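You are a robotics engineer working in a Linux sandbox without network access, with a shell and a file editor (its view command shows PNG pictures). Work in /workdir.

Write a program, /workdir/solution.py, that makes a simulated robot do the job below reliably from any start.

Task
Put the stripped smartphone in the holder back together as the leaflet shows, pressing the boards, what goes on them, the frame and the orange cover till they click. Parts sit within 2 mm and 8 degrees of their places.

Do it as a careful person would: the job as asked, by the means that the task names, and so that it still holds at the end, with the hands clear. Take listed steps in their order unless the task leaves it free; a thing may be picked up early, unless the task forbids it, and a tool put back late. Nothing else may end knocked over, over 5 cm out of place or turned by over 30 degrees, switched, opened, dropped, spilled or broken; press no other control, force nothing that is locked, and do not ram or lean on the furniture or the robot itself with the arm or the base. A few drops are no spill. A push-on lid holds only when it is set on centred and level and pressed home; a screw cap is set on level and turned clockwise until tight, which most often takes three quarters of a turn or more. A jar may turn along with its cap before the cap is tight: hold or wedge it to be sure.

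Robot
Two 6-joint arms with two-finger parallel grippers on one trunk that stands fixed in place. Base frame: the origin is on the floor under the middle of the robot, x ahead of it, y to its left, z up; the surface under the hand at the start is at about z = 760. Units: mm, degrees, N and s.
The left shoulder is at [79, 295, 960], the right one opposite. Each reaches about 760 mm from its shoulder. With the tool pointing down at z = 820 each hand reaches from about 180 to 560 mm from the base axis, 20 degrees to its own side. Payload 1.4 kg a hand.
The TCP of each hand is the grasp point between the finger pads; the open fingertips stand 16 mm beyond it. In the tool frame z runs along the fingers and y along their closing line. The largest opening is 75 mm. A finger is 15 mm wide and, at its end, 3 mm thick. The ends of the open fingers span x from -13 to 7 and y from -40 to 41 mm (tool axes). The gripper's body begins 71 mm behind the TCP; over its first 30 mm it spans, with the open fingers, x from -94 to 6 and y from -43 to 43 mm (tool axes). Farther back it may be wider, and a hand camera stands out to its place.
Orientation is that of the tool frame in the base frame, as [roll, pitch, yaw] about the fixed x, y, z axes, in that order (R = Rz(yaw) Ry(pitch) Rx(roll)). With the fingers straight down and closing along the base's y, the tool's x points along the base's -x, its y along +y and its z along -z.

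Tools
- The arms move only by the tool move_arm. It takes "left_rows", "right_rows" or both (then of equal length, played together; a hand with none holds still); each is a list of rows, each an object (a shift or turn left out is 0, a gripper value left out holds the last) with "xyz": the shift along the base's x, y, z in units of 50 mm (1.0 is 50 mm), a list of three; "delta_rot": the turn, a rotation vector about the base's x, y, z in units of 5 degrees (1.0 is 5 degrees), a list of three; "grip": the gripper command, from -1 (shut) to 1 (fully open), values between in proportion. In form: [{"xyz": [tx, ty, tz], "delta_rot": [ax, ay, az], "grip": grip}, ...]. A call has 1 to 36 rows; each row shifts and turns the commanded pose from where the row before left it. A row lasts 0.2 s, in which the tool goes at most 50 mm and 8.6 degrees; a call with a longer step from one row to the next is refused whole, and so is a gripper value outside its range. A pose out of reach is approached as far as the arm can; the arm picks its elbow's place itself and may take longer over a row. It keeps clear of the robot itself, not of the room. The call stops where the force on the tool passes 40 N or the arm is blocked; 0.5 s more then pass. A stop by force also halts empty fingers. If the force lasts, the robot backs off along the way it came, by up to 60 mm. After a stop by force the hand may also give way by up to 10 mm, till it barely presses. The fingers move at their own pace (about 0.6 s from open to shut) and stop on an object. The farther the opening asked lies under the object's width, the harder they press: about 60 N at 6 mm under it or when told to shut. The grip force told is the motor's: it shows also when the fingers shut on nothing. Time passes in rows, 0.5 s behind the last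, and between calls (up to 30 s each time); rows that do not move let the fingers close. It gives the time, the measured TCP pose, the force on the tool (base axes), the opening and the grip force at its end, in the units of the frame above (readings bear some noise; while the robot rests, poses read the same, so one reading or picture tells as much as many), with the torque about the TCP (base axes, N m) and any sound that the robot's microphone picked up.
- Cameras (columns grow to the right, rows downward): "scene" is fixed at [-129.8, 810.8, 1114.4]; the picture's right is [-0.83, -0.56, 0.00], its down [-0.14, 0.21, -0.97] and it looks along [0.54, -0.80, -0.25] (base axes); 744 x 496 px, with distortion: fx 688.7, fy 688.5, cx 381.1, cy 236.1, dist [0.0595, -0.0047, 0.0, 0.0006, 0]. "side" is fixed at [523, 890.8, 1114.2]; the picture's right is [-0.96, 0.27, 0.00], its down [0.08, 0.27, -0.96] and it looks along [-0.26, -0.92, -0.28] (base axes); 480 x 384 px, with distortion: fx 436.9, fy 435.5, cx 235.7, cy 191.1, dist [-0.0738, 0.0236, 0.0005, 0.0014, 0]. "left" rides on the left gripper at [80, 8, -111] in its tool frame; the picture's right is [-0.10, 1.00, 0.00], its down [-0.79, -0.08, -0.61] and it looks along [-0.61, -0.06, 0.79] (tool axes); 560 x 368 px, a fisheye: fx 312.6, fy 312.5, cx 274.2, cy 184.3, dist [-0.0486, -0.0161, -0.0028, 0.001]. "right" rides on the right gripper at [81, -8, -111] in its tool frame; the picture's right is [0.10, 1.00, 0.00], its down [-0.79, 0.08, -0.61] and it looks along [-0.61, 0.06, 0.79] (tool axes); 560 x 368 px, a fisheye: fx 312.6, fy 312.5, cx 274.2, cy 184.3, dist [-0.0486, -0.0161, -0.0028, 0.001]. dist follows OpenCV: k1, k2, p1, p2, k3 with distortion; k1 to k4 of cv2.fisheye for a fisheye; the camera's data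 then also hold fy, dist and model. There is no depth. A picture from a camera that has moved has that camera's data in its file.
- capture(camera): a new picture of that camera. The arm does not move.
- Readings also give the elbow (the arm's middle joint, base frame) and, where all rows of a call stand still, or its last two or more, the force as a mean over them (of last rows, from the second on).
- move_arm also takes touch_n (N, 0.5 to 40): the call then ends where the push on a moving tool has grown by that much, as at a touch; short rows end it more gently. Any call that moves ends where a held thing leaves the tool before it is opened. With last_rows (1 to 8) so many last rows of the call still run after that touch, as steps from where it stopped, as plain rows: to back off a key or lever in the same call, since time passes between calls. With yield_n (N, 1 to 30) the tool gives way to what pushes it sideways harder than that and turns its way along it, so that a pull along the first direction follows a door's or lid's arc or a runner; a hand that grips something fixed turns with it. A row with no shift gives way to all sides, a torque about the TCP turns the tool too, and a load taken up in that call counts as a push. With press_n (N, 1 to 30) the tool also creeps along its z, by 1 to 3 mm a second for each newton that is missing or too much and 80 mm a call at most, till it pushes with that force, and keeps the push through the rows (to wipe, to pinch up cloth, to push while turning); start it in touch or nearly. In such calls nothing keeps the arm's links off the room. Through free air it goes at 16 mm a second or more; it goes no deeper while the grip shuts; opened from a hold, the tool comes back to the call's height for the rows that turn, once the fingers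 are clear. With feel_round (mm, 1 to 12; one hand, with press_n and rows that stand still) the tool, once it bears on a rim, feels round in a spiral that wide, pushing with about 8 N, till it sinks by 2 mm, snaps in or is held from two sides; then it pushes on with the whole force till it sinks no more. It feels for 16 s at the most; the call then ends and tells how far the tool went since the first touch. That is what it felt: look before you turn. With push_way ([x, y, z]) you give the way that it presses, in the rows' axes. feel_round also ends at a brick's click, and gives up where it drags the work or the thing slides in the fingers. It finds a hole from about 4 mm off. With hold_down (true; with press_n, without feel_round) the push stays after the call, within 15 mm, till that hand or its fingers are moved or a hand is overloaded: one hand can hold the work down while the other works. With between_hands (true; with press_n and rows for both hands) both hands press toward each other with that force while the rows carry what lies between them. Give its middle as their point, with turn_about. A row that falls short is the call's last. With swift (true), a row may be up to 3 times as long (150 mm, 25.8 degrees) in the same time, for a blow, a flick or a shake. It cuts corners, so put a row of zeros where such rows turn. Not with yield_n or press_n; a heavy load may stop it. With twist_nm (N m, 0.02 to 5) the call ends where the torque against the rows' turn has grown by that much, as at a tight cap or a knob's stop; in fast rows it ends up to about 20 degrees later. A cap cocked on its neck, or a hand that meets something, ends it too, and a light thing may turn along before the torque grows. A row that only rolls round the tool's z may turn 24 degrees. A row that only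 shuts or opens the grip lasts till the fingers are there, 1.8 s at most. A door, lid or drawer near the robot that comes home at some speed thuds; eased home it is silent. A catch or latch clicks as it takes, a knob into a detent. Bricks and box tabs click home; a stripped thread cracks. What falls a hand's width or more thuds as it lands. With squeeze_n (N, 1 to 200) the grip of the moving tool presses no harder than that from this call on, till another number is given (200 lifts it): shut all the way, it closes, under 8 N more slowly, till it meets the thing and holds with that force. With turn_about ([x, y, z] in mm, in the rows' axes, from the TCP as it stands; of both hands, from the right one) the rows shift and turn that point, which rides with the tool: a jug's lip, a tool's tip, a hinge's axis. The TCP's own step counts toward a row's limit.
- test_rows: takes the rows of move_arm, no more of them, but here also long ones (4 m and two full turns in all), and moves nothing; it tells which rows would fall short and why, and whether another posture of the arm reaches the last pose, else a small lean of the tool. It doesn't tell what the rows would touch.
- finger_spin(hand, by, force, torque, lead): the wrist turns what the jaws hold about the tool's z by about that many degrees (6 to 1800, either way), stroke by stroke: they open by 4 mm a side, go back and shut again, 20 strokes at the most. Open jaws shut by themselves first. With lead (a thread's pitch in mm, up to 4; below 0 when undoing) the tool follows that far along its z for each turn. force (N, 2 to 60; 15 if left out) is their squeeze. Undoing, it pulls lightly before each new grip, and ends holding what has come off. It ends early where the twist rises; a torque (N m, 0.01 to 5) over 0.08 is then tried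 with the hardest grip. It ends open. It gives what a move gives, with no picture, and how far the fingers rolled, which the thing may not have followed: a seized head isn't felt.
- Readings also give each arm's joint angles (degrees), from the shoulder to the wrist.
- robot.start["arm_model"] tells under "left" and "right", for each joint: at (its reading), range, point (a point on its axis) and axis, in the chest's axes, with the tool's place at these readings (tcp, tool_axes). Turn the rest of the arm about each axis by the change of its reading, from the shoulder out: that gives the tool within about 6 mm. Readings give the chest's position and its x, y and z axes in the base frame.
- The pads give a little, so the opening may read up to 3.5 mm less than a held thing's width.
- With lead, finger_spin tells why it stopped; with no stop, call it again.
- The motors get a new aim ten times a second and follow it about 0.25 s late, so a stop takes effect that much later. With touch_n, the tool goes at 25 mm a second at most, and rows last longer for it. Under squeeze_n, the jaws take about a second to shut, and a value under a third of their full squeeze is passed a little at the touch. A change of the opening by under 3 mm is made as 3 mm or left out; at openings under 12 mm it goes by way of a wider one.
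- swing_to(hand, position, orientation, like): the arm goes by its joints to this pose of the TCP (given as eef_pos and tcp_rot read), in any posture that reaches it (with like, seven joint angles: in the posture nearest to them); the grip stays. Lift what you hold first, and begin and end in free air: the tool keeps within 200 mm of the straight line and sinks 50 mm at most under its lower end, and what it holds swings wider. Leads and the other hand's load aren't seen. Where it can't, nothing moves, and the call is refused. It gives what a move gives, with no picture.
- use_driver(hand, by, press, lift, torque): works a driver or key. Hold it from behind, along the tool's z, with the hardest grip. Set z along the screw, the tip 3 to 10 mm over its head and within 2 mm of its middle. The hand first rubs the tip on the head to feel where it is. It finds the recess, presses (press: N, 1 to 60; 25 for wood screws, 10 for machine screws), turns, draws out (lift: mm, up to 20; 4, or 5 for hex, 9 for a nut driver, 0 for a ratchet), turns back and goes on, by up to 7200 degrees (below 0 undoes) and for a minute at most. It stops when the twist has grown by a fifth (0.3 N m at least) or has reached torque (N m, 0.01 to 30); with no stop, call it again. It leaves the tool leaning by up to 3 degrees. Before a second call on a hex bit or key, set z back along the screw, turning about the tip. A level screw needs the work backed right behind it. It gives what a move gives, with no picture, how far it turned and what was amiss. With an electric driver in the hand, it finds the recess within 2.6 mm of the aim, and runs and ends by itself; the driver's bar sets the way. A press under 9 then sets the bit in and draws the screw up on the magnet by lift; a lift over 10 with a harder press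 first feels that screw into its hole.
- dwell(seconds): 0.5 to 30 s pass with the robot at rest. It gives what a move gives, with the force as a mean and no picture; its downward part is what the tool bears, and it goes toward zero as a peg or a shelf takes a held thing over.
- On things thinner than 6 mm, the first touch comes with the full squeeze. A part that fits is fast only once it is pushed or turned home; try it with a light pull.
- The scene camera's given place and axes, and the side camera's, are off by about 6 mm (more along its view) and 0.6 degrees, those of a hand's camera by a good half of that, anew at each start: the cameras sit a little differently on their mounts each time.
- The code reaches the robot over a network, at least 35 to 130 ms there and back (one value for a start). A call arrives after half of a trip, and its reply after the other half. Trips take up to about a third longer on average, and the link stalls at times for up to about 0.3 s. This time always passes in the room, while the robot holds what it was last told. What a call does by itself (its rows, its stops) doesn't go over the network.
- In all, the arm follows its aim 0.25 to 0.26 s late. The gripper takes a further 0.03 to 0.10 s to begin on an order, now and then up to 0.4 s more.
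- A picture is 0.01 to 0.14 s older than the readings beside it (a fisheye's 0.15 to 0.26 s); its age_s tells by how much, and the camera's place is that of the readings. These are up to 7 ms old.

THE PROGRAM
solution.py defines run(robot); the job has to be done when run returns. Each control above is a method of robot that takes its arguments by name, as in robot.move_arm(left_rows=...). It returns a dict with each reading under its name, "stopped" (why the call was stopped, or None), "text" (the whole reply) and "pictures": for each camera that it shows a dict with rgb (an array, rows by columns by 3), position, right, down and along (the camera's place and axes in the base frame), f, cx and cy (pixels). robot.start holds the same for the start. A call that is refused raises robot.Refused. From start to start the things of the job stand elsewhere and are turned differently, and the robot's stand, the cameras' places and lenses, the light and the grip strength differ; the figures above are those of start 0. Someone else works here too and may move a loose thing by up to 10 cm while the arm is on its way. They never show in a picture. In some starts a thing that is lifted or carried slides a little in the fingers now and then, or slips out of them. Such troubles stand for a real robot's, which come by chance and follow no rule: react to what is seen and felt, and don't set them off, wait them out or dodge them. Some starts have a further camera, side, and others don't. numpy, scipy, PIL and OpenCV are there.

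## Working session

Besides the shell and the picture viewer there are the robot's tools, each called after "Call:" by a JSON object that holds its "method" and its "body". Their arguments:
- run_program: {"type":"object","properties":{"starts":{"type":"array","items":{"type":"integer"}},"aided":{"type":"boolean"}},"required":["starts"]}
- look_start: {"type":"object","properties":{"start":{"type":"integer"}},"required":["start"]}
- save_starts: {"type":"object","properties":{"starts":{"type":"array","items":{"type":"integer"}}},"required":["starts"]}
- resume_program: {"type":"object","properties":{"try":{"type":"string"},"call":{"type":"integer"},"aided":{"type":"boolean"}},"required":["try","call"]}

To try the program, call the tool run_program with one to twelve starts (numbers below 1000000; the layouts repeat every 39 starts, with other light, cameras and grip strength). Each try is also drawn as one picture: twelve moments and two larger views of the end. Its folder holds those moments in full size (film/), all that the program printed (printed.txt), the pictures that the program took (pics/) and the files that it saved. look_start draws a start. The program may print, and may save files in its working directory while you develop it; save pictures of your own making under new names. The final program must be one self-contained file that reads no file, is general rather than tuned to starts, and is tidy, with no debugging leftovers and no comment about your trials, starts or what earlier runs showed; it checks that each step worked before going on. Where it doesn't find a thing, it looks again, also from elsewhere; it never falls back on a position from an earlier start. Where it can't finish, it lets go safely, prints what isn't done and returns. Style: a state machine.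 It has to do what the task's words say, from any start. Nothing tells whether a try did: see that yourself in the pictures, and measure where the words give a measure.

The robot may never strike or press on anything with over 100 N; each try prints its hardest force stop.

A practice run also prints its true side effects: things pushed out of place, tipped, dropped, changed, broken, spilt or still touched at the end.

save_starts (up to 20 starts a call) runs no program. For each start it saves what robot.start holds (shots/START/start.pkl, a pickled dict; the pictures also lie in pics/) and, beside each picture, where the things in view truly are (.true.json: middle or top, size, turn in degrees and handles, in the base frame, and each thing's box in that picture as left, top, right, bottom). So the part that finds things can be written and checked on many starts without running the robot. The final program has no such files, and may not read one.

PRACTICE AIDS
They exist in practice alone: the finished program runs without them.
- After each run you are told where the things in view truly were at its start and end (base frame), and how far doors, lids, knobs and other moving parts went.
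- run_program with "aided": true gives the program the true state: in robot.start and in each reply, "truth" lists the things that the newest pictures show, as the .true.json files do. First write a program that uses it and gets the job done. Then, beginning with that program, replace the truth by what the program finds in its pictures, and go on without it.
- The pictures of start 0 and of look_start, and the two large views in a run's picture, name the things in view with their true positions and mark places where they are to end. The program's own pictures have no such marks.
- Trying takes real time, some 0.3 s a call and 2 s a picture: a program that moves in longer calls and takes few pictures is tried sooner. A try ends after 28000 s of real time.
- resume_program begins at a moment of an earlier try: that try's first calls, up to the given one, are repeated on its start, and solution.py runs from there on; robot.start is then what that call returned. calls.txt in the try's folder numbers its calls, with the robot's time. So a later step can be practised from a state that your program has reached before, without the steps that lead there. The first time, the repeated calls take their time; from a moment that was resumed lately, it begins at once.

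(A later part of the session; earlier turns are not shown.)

View /tmp/a.png

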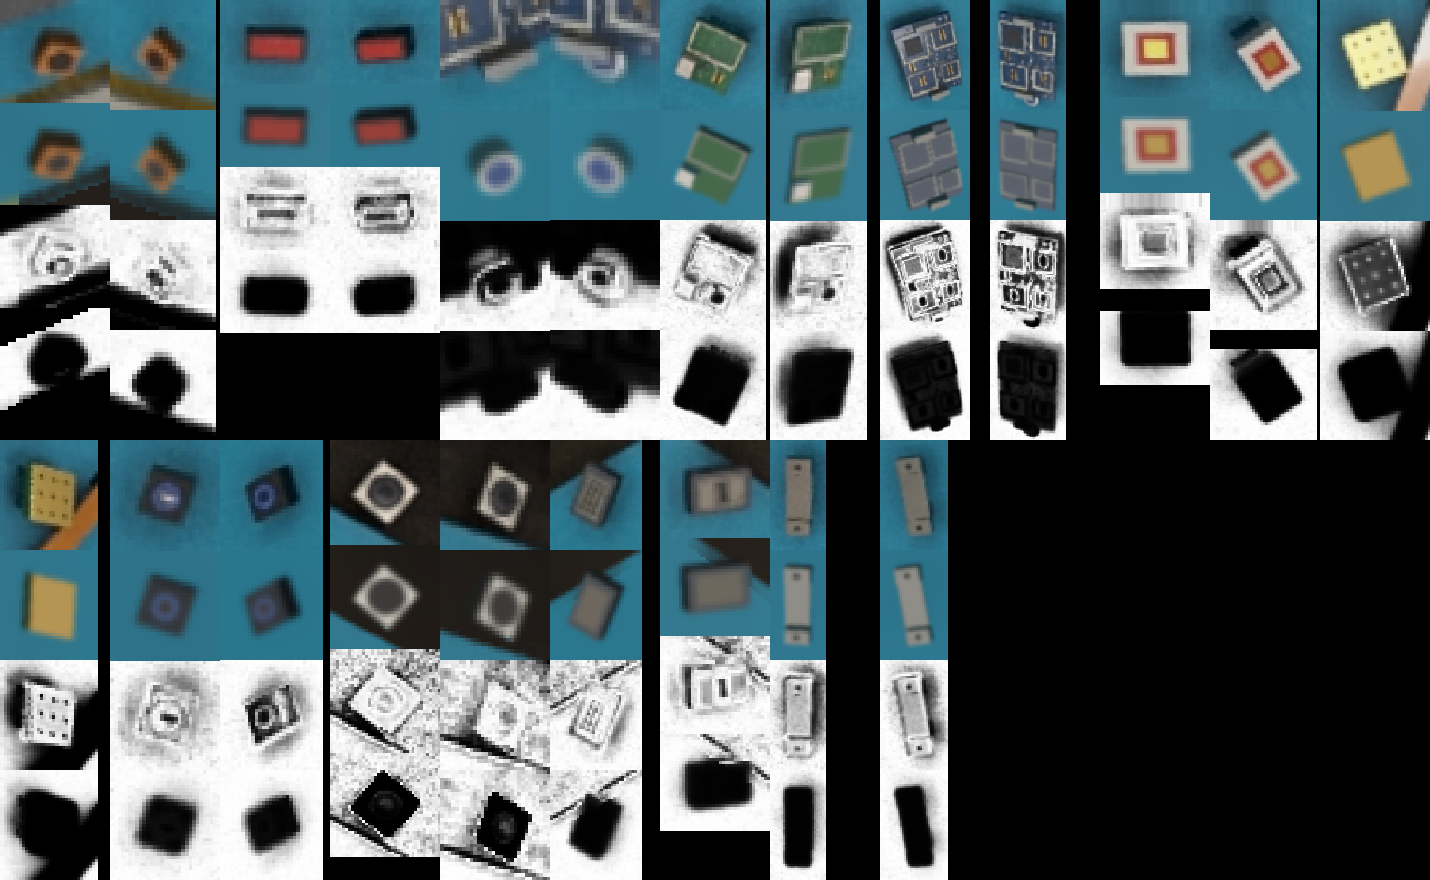

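```bash
cd /workdir; ls; ls dev dev/src; wc -l dev/src/*
```

```text
dev
pics
runs
shots
solution.py
start0
t2.py
truth_tab.py
dev:
__pycache__
aid.py
an14.py
an14b.py
an16.py
ba.pkl
ba.py
cal.py
cam.py
close.py
col.pkl
col.py
colfit.py
colstat.py
data
dbg_cmp.py
devrun.py
ds.py
dyn.py
dyn2.py
ed.py
edge.py
exp1.py
exp2.py
fba.py
fuse.py
fv.py
gba.pkl
gba.py
gba2.py
guard.py
heard.py
kin.py
leaf.py
lg
mkdata.py
mont.py
ortho.py
over.py
pba.py
pba_battery.pkl
pba_charging.pkl
pba_clip.pkl
pba_cover.pkl
pba_earpiece.pkl
pba_frame.pkl
pba_headphone.pkl
pba_logic.pkl
pba_loud.pkl
pba_main.pkl
pba_motor.pkl
pba_selfie.pkl
pba_shield.pkl
pba_sim.pkl
pba_strip.pkl
pba_wide.pkl
plot.py
pre.py
reach.py
s16_32.pkl
s16_9.pkl
src
src_021
src_025
src_026
stops.py
t1.py
t_find.py
t_mat.py
t_plan.py
t_seat.py
t_stock.py
truth.py
tv.py
views.pkl
xl.py
zoom.py

dev/src:
10_geometry.py
20_shapes.py
25_parts.py
30_view.py
35_find.py
40_arm.py
50_grasp.py
60_plan.py
70_job.py
   104 dev/src/10_geometry.py
   114 dev/src/20_shapes.py
   219 dev/src/25_parts.py
   259 dev/src/30_view.py
   271 dev/src/35_find.py
   404 dev/src/40_arm.py
   107 dev/src/50_grasp.py
   254 dev/src/60_plan.py
   469 dev/src/70_job.py
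  2201 total
```

```bash
cd /workdir/dev; cat src/10_geometry.py src/20_shapes.py src/25_parts.py
```

```text
import copy
import enum
import functools
import itertools
import math
from collections import Counter
from dataclasses import dataclass, replace

import cv2
import numpy as np
from scipy.spatial.transform import Rotation

cv2.setNumThreads(1)
DEG = math.pi / 180


# ---------------------------------------------------------------- geometry

def pose(rotation=None, place=(0, 0, 0)):
    m = np.eye(4)
    if rotation is not None:
        m[:3, :3] = rotation
    m[:3, 3] = place
    return m


def shift(x=0.0, y=0.0, z=0.0):
    return pose(None, (x, y, z))


def inverse(m):
    return pose(m[:3, :3].T, -m[:3, :3].T @ m[:3, 3])


def apply(m, points):
    return np.asarray(points, float) @ m[:3, :3].T + m[:3, 3]


def spin(axis, angle):
    """Rotation matrix about a unit axis (radians)."""
    x, y, z = axis
    c, s = math.cos(angle), math.sin(angle)
    t = 1 - c
    return np.array([[t * x * x + c, t * x * y - s * z, t * x * z + s * y],
                     [t * x * y + s * z, t * y * y + c, t * y * z - s * x],
                     [t * x * z - s * y, t * y * z + s * x, t * z * z + c]])


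def turn(axis, degrees):
    """Pose that turns about the x, y or z axis."""
    return pose(spin(np.eye(3)["xyz".index(axis)], degrees * DEG))


def from_vector(vector):
    angle = math.sqrt(vector @ vector)
    return spin(vector / angle, angle) if angle > 1e-12 else np.eye(3)


def to_vector(rotation):
    return cv2.Rodrigues(np.ascontiguousarray(rotation))[0].ravel() if np.trace(rotation) < 2.99 else \
        0.5 * np.array([rotation[2, 1] - rotation[1, 2], rotation[0, 2] - rotation[2, 0],
                        rotation[1, 0] - rotation[0, 1]]) * (1 + (3 - np.trace(rotation)) / 6)


def from_twist(twist):
    return pose(from_vector(twist[3:]), twist[:3])


def to_twist(m):
    return np.concatenate([m[:3, 3], to_vector(m[:3, :3])])


def miss_between(a, b):
    """The shift and turn that lead from one pose to another, in the outer frame's axes."""
    return np.concatenate([b[:3, 3] - a[:3, 3], to_vector(b[:3, :3] @ a[:3, :3].T)])


def apart(a, b):
    """Distance (mm) and angle (degrees) between two poses."""
    twist = to_twist(inverse(a) @ b)
    return np.linalg.norm(twist[:3]), np.linalg.norm(twist[3:]) / DEG


def heading(m):
    return math.atan2(m[1, 0], m[0, 0]) / DEG


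def unit(vector):
    vector = np.asarray(vector, float)
    return vector / (np.linalg.norm(vector, axis=-1, keepdims=True) + 1e-12)


def certainty(mm, degrees):
    """Information matrix of a pose that is known to within these spreads."""
    spread = np.concatenate([np.broadcast_to(mm, 3), np.broadcast_to(degrees, 3) * DEG])
    return np.diag(spread ** -2.0)


FINGERS_DOWN = pose(np.diag([-1.0, 1.0, -1.0]))


def hand_pose(place, bearing=0.0, lean=0.0):
    """The hand with its fingers closing level, leaning its tips out towards a bearing."""
    return shift(*place) @ turn("z", bearing) @ turn("y", -lean) @ FINGERS_DOWN


# ---------------------------------------------------------------- edge models
# An edge model has a row for each sample point: place, direction, the way into the face that it
# bounds, the colour step expected on entering that face (zero: any), and the normals of the two
# faces that meet there.

UP = np.array([0.0, 0.0, 1.0])
ANY = (0, 0, 0)
BLUE, YELLOW, DARK, WOOD = np.array([[45, 130, 160], [200, 160, 40], [65, 65, 68], [150, 115, 50.0]])


def edge(a, b, inward, step=ANY, faces=(UP, UP), gap=2.0, trim=1.0):
    a, b = np.array(a, float), np.array(b, float)
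    length = np.linalg.norm(b - a)
    trim = min(trim, length / 3)
    along = np.linspace(trim, length - trim, max(2, round((length - 2 * trim) / gap) + 1))
    rest = np.concatenate([unit(b - a), inward, unit(step), *faces])
    return np.hstack([a + along[:, None] * unit(b - a), np.tile(rest, (len(along), 1))])


def outline(x0, x1, y0, y1, z, step=ANY, gap=2.0, trim=1.0):
    """The four edges of a level rectangle."""
    more = dict(step=step, gap=gap, trim=trim)
    return np.vstack([edge((x0, y0, z), (x0, y1, z), (1, 0, 0), **more),
                      edge((x1, y0, z), (x1, y1, z), (-1, 0, 0), **more),
                      edge((x0, y0, z), (x1, y0, z), (0, 1, 0), **more),
                      edge((x0, y1, z), (x1, y1, z), (0, -1, 0), **more)])


def moved(edges, m):
    vectors = edges.reshape(-1, 6, 3).copy()
    vectors[:, [0, 1, 2, 4, 5]] = vectors[:, [0, 1, 2, 4, 5]] @ m[:3, :3].T
    vectors[:, 0] += m[:3, 3]
    return vectors.reshape(-1, 18)


# ---------------------------------------------------------------- the bench
# The mat frame has its origin on the mat under the holder's middle, x away from the robot,
# y along the phone towards its camera end and z up.

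TABLE_Z, TABLE_EDGE, STAND_Z = -6.0, -220.0, 6.8
MAT = (-190.2, 79.9, -330.8, 330.8)
JAWS = [(30.9, 35.95, -21.25, 21.25), (-35.95, -30.9, -21.25, 21.25),
        (-16.3, 16.3, 71.5, 76.53), (-16.3, 16.3, -76.53, -71.5)]
JAW_Z = 19.3
HOLDER = (39.92, 88.0, 15.58)
FLOOR_Z = 19.5
TRAVEL_Z = 68.0
STAND_FRONT, STAND_TOP, PILLAR = 167.0, 855.0, 85.0     # the robot's stand and the radius of a shoulder on it
LEAFLET_FOOT, LEAFLET_NORMAL, LEAFLET_SPAN = np.array([83.0, 0, -3]), np.array([-0.866, 0, 0.5]), (-170, 260)
HOLDER_CORNERS = np.array([[x * sx, y * sy, z] for sx, sy in itertools.product((-1, 1), (-1, -0.3, 0.3, 1))
                           for x, y, z in ((41, 89, 0), (41, 89, 16), (36, 77, 22))])
KNOB_CORNERS = np.array(list(itertools.product((-10, 10), (-112, -88), (0, 19))), float)


def level_rim(x0, x1, y0, y1, z):
    corners = np.array([[x0, y0, z], [x1, y0, z], [x1, y1, z], [x0, y1, z], [x0, y0, z]])
    return np.vstack([np.linspace(a, b, 40) for a, b in zip(corners, corners[1:])])


MAT_RIM, BENCH_RIM = level_rim(*MAT, 0), level_rim(TABLE_EDGE, 200, -450, 450, TABLE_Z)
LEAFLET_RIM = level_rim(LEAFLET_FOOT[0] - 2, 400, *LEAFLET_SPAN, 0)


def bench_edges():
    x, y, z = HOLDER
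    x0, x1, y0, y1 = MAT
    rows = [outline(*jaw, JAW_Z, YELLOW - DARK, gap=1.5) for jaw in JAWS]
    for inward, a, b in (((-1, 0, 0), (x, -y, z), (x, y, z)), ((0, 1, 0), (-x, -y, z), (x, -y, z)),
                         ((0, -1, 0), (-x, y, z), (x, y, z))):
        rows.append(edge(a, b, inward, DARK - BLUE, (np.array(inward),) * 2, gap=3.0, trim=3.0))
    for inward, a, b, beyond in (((-1, 0, 0), (x1, y0, 0), (x1, y1, 0), WOOD),
                                 ((1, 0, 0), (x0, y0, 0), (x0, y1, 0), DARK),
                                 ((0, 1, 0), (x0, y0, 0), (x1, y0, 0), DARK),
                                 ((0, -1, 0), (x0, y1, 0), (x1, y1, 0), DARK)):
        rows.append(edge(a, b, inward, BLUE - beyond, gap=7.0, trim=15.0))
    return np.vstack(rows)


BENCH_EDGES = bench_edges()

# ---------------------------------------------------------------- the hand
# In the tool frame the straight side of the fingers faces the camera (+x), and they flare out
# on the other side.

TIP_Z, TIP_HALF, TIP_THICK = 15.9, 6.0, 2.7
TIP = np.array([0, 0, TIP_Z])
FULL_OPENING = 75.0
WRIST, WRIST_LINK = np.array([-44, 0, -166.3]), 74.0      # where the last two axes meet, and how far behind the one before lies
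HAND_HULL = np.array([[x, y, z] for x, z, half in ((6, -58, 55), (-94, -60, 55), (-98, -130, 45), (-90, -200, 50),
                                                   (0, -200, 50), (102, -110, 24), (82, -92, 24))
                      for y in (-half, half)])
FINGER_SECTIONS = [(TIP_Z, -TIP_HALF, TIP_THICK), (1, -18, 5.2), (-12.3, -30, 7.5), (-28, -48, 14), (-45, -70, 21),
                   (-60, -90, 23)]      # z, the flared side's x, thickness


def finger_corners(opening, side):
    return np.array([[x, side * (opening / 2 + y), z] for z, back, thick in FINGER_SECTIONS
                     for x in (TIP_HALF, back) for y in (0, thick)])


def finger_edges(opening):
    rows = []
    for side in (-1, 1):
        inner_tip, outer_tip, knee, root, back_tip, flare = (np.array([
            [5.7, 0, 14.75], [6.06, 2.69, 15.44], [6.18, 7.51, -12.28], [6.26, 21.08, -45], [-6.18, -0.1, 13.95],
            [-30.9, 0.78, -14]]) + [0, opening / 2, 0]) * [1, side, 1]
        front, inner = np.eye(3)[0], np.array([0, -side, 0])
        for a, b, inward, face in ((outer_tip, knee, inner, front), (knee, root, inner, front),
                                   (inner_tip, outer_tip, -UP, front), (inner_tip, back_tip, -UP, inner),
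                                   (back_tip, flare, front, inner)):
            rows.append(edge(a, b, inward, (-0.4, -1, -1), (face, face), gap=1.6, trim=1.5))
    return np.vstack(rows)


# ---------------------------------------------------------------- the parts
# A part's frame has its origin under its middle and, once it is seated, the mat frame's axes.

class Paint(enum.Enum):
    """Red, green and blue in the light from above, with the mat as the standard; then how much it shines."""
    RED = (1.17, 0.5, 0.45, 0)
    AMBER = (1.34, 0.87, 0.52, 0.2)
    ORANGE = (1.43, 0.72, 0.38, 0)
    YELLOW = (1.33, 1.13, 0.53, 0)
    GREEN = (0.55, 0.8, 0.58, 0.6)
    BLUE = (0.55, 0.68, 1.0, 0.3)
    NAVY = (0.7, 0.74, 0.82, 0.6)
    BLACK = (0.4, 0.41, 0.44, 0.1)
    GLASS = (0.47, 0.45, 0.44, 1)
    GREY = (0.62, 0.64, 0.67, 0)
    MESH = (0.84, 0.8, 0.73, 0.2)
    WHITE = (1.5, 1.47, 1.4, 0)
    STEEL = (1.1, 1.09, 1.04, 0.7)
    SILVER = (1.55, 1.52, 1.45, 0.9)
    GOLD = (1.4, 1.15, 0.65, 1)

    @property
    def rgb(self):
        return np.array(self.value[:3])


@dataclass
class Shape:
    """A block, a disc or a flat patch on a part; one without paint is a hole."""
    size: tuple
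    z: tuple
    paint: Paint
    at: tuple = (0.0, 0.0)
    corner: float = 0.0
    solid: bool = True

    def covers(self, points, margin=0.0):
        beyond = np.abs(points[:, :2] - self.at) - np.array(self.size) / 2 + self.corner
        return np.linalg.norm(np.maximum(beyond, 0), axis=1) + np.minimum(beyond.max(1), 0) < self.corner + margin

    def rim(self, gap):
        """Points round its outline, and their outward normals."""
        flat, points, normals = np.array(self.size) / 2 - self.corner, [], []
        trim = 0 if self.corner else 0.9
        for normal in np.array([[1, 0], [0, 1], [-1, 0], [0, -1]]):
            across = normal[::-1] * [-1, 1]
            out, half = abs(flat @ normal), abs(flat @ across)
            if half > trim:
                for along in np.linspace(trim - half, half - trim, max(2, int(2 * half / gap))):
                    points.append((out + self.corner) * normal + along * across)
                    normals.append(normal)
            count = math.ceil(self.corner * math.pi / 2 / gap)
            for angle in (np.arange(count) + 0.5) * math.pi / 2 / max(count, 1):
                normals.append(normal * math.cos(angle) + across * math.sin(angle))
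                points.append(out * normal + half * across + self.corner * normals[-1])
        return np.array(points) + self.at, np.column_stack([normals, np.zeros(len(normals))])

    def faces(self):
        """Its faces' outlines and normals, the top last."""
        corners = np.array([(1, 1), (-1, 1), (-1, -1), (1, -1), (1, 1)]) * (np.array(self.size) / 2 - self.corner) + self.at
        ring = []
        for quarter, (a, b) in enumerate(zip(corners, corners[1:])):
            angles = (quarter + np.linspace(0, 1, 4 if self.corner else 1)[::-1]) * math.pi / 2
            arc = (a + self.corner * np.column_stack([np.cos(angles), np.sin(angles)]))[::-1]
            count = math.ceil(np.linalg.norm(b - a) / 20)
            ring += [*arc[:-1], *(arc[-1] + (b - a) * i / count for i in range(count))]
        low, high = (np.column_stack([ring, np.full(len(ring), z)]) for z in self.z)
        for i in range(len(ring)) if self.solid else ():
            yield np.array([low[i - 1], low[i], high[i], high[i - 1]]), unit(np.cross(low[i] - low[i - 1], UP))
        if self.solid:
            yield low, -UP
        yield high, UP


def patch(size, z, paint, at=(0.0, 0.0), corner=0.0):
    return Shape(size, (z, z), paint, at, corner, False)


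def spot(width, z, paint, at=(0.0, 0.0)):
    return patch((width, width), z, paint, at, width / 2)


def socket(size, at, board):
    """The low wall round a seat on a board."""
    return [Shape((size[0] + 2.5, size[1] + 2.5), (2, 3.1), Paint.STEEL, at), patch(size, 2.85, board, at)]


@dataclass
class Grip:
    """Two opposite faces: their normal's axis, their middle, how far apart and how long and high they are."""
    axis: int
    middle: tuple
    width: float
    length: float
    z: tuple
    floor: float        # the fingers stay this far over the part's underside at its seat
    cost: float = 0.0


class Guide(enum.Enum):
    """What leads a part into its seat; the value is the way to draw its low corner, outwards or inwards."""
    POCKET = 1
    NOTHING = 0
    LID = -1


class Part:
    """A part with its seat (on the phone or on a board), the height of the rim round that, and where to press it."""

    def __init__(self, name, shapes, seat, symmetry, rim, grips=None, floor=0.0, on=None, guide=Guide.POCKET,
                 clicks=True, press=(0, 0, 0), on_stand=False):
        self.name, self.shapes, self.symmetry, self.on, self.clicks = name, shapes, symmetry, on, clicks
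        self.seat, self.rim, self.guide, self.on_stand = shift(*seat), rim, guide, on_stand
        self.press_at, self.press_opening = np.array(press[:2], float), press[2]
        solids = [shape for shape in shapes if shape.solid]
        self.half = np.max([np.abs(s.at) + np.array(s.size) / 2 for s in solids], axis=0)
        self.height = max(s.z[1] for s in solids)
        self.radius = np.linalg.norm(self.half)
        self.small = self.radius < 12
        self.middle = np.array([0, 0, self.height / 2])
        self.corners = np.array(list(itertools.product(*zip(-self.half, self.half), (0, self.height))))
        self.skirt = np.array([[*point, min(self.height, 3)] for point in Shape(2 * self.half, (0, 0), None).rim(1.5)[0]])
        self.blocks = np.array([[[*(s.at + k * np.array(s.size) / 2), z] for k, z in zip((-1, 1), s.z)] for s in solids])
        self.grips = grips or [Grip(axis, (0, 0), 2 * self.half[axis], 2 * self.half[1 - axis], (0, self.height), floor)
                               for axis in (0, 1) if 2 * self.half[axis] < FULL_OPENING - 10]
        self.edges = np.vstack([rows for shape in shapes for rows in self.edges_of(shape)])
        outlines, normals, self.paints = zip(*((*face, shape.paint) for shape in shapes for face in shape.faces()))
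        self.points, self.normals = np.vstack(outlines), np.array(normals)
        self.starts = np.cumsum([0, *map(len, outlines)])       # where each face's outline begins among the points
        self.looks = np.array([paint.value if paint else (0, 0, 0, 0) for paint in self.paints])

    def edges_of(self, shape):
        points, outward = shape.rim(1.2 if self.radius < 20 else 2.0)
        below = [s.paint for s in self.shapes[:self.shapes.index(shape)] if s.covers(np.array([shape.at]))[0]]
        step = unit(shape.paint.rgb - below[-1].rgb) if below and shape.paint and below[-1] else ANY
        each = np.ones((len(points), 1))
        along = np.cross(UP, outward)
        yield np.hstack([points, each * shape.z[1], along, -outward, each * step, each * UP, each * UP])
        if shape.solid and shape.z[0] == 0:
            facing = outward - 0.25 * UP
            yield np.hstack([points, each * shape.z[0], along, each * UP, each * ANY, facing, facing])
            yield np.hstack([points, each * shape.z[0], along, -outward, each * ANY, each * -UP, each * -UP])

    def edges_from(self, eye):
        """The edges that the part itself doesn't hide from a place in its frame."""
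        points = self.edges[:, None, :3]
        way = unit(eye - points) + 1e-9
        inset = np.array([0.5, 0.5, 0.3])
        a, b = (self.blocks[:, 0] + inset - points) / way, (self.blocks[:, 1] - inset - points) / way
        hidden = np.maximum(np.minimum(a, b).max(2), 0.6) < np.maximum(a, b).min(2)
        return self.edges[~hidden.any(1)]

    def turns(self):
        """The turns about its z that leave it as it is."""
        return [turn("z", 360 * i / self.symmetry) for i in range(self.symmetry)]

    def facings(self):
        """The rotations that lay it on each of its faces, the upright one first."""
        sides = [turn("x", 90), turn("x", 180)] + [turn("y", 90)] * (self.symmetry < 4)
        return [np.eye(4)] + sides * int(self.small)


def make_parts():
    """The parts in the leaflet's order."""
    p = Paint
    loose = dict(rim=2.1, floor=3.0, clicks=False)
    logic = Part("logic board", [
        Shape((50, 34.5), (0, 2), p.NAVY), *socket((13.1, 15.2), (13.15, -7.85), p.NAVY),
        *socket((15.2, 14.2), (-11.5, -6.7), p.NAVY), *socket((10.2, 10.2), (12.0, 10.7), p.NAVY),
        *socket((12.2, 12.2), (-12.5, 10.2), p.NAVY),
        *[Shape((3.5, 12.05), (2, 6.55), p.STEEL, (x, 0.1)) for x in (-23.27, 23.27)]],
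        (0, 30.7, FLOOR_Z), 1, 2.1, on_stand=True,
        grips=[Grip(0, (0, 0.1), 50, 12, (2, 6.5), 3.0)] + [Grip(1, (x, 0.1), 12, 3.5, (2, 6.5), 3.4, 3) for x in (-23.3, 23.3)])
    charging = Part("charging board", [
        Shape((28.1, 21.3), (0, 2), p.GREEN), *socket((12.2, 18.3), (-7.02, -0.36), p.GREEN),
        Shape((7, 6.85), (2, 5.55), p.SILVER, (6.75, -7.9))],
        (-5.6, -53.5, FLOOR_Z), 1, 2.1, on_stand=True, press=(-1, 2, 0),
        grips=[Grip(axis, (6.75, -7.9), 7, 7, (2, 5.5), floor) for axis, floor in ((0, 3.3), (1, 2.7))])
    return [
        Part("headphone module", [Shape((7.9, 12.9), (0, 5.7), p.WHITE),
                                  *[patch((5.85, 1.55), 5.9, p.GOLD, (0, y)) for y in (-3.63, 0, 3.63)]],
             (17, 57.8, FLOOR_Z), 2, **loose),
        Part("selfie camera", [Shape((9.1, 9.1), (0, 5.0), p.AMBER), spot(5.85, 5.25, p.GLASS)],
             (-17, 59.5, FLOOR_Z), 4, **loose),
        Part("earpiece", [Shape((13.95, 6.95), (0, 4.95), p.BLACK), patch((11.4, 4.9), 5.15, p.RED)],
             (0, 61, FLOOR_Z), 2, **loose),
        Part("vibration motor", [Shape((9.85, 9.85), (0, 5.1), p.SILVER, corner=4.925), spot(6.6, 5.25, p.BLUE)],
             (17.5, -55.5, FLOOR_Z), 12, **loose),
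        charging, logic,
        Part("sim reader", [Shape((13.1, 15.1), (0, 3.7), p.WHITE), patch((7.9, 8.9), 3.9, p.RED),
                            patch((4.7, 5.3), 3.95, p.GOLD)],
             (13.15, -7.85, 2), 2, 1.6, floor=2.1, on=logic, on_stand=True),
        Part("shield can", [Shape((15.0, 14.05), (0, 3.7), p.GOLD)],
             (-11.6, -8.2, 2), 2, 1.6, floor=2.1, on=logic, on_stand=True),
        Part("wide camera", [Shape((10, 10), (0, 5.15), p.BLACK), spot(5.8, 5.9, p.BLUE), spot(2.8, 5.9, p.GLASS)],
             (12.0, 10.7, 2), 4, 1.6, floor=2.8, on=logic),
        Part("main camera", [Shape((11.9, 11.9), (0, 6.75), p.SILVER), spot(9.65, 7.15, p.GLASS)],
             (-12.5, 10.2, 2), 4, 1.6, floor=3.4, on=logic),
        Part("loudspeaker", [Shape((11.9, 18), (0, 5.2), p.GREY), patch((8.5, 13.3), 5.6, p.MESH)],
             (-6.7, -0.6, 2), 2, 1.6, floor=2.8, on=charging),
        Part("battery", [Shape((48, 52), (0, 5.85), p.WHITE), patch((48, 4.4), 5.9, p.YELLOW, (0, 23.8))],
             (0, -15.1, FLOOR_Z), 1, **loose),
        Part("link strip", [Shape((7.2, 60.2), (4.3, 5.27), p.AMBER),
                            *[Shape((6.3, 5.1), (0, 5.55), p.SILVER, (0, y)) for y in (-33.33, 33.33)]],
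             (1.4, -14.7, FLOOR_Z + 2), 2, 1.6, guide=Guide.NOTHING, press=(0, 0, 64),
             grips=[Grip(0, (0, 0), 7, 30, (4.3, 5.3), 3.6)]),
        Part("connector clip", [Shape((18.6, 9.1), (1.4, 2.35), p.STEEL),
                                *[Shape((5.6, 8.9), (0, 3.6), p.STEEL, (x, 0)) for x in (-12.1, 12.1)],
                                *[spot(1.85, 3.7, p.BLACK, (x, 0)) for x in (-12.0, 12.0)]],
             (1.4, -11.7, 5.7), 2, 0.8, floor=1.0, on=logic, guide=Guide.NOTHING, on_stand=True),
        Part("mid frame", [Shape((55.6, 137), (0, 10.5), p.GREY, corner=7.2), patch((53, 53.9), 10.5, None, (0, -14.95)),
                           patch((36.6, 13.4), 10.7, p.WHITE, (0, 23.66)), spot(10.7, 10.5, None, (-12.5, 40.75)),
                           spot(8.7, 10.5, None, (12.1, 41.25))],
             (0, 0, FLOOR_Z), 1, 4.0, floor=4.0, guide=Guide.LID, press=(0, -13, 66)),
        Part("rear cover", [Shape((59.05, 140), (0, 10.3), p.ORANGE, corner=9.3),
                            patch((41.9, 17.9), 10.7, p.BLACK, (0, 40.73), 5.2)],
             (0, 0, FLOOR_Z + 1), 1, 7.0, floor=4.0, guide=Guide.LID, press=(0, 0, 40))]
```

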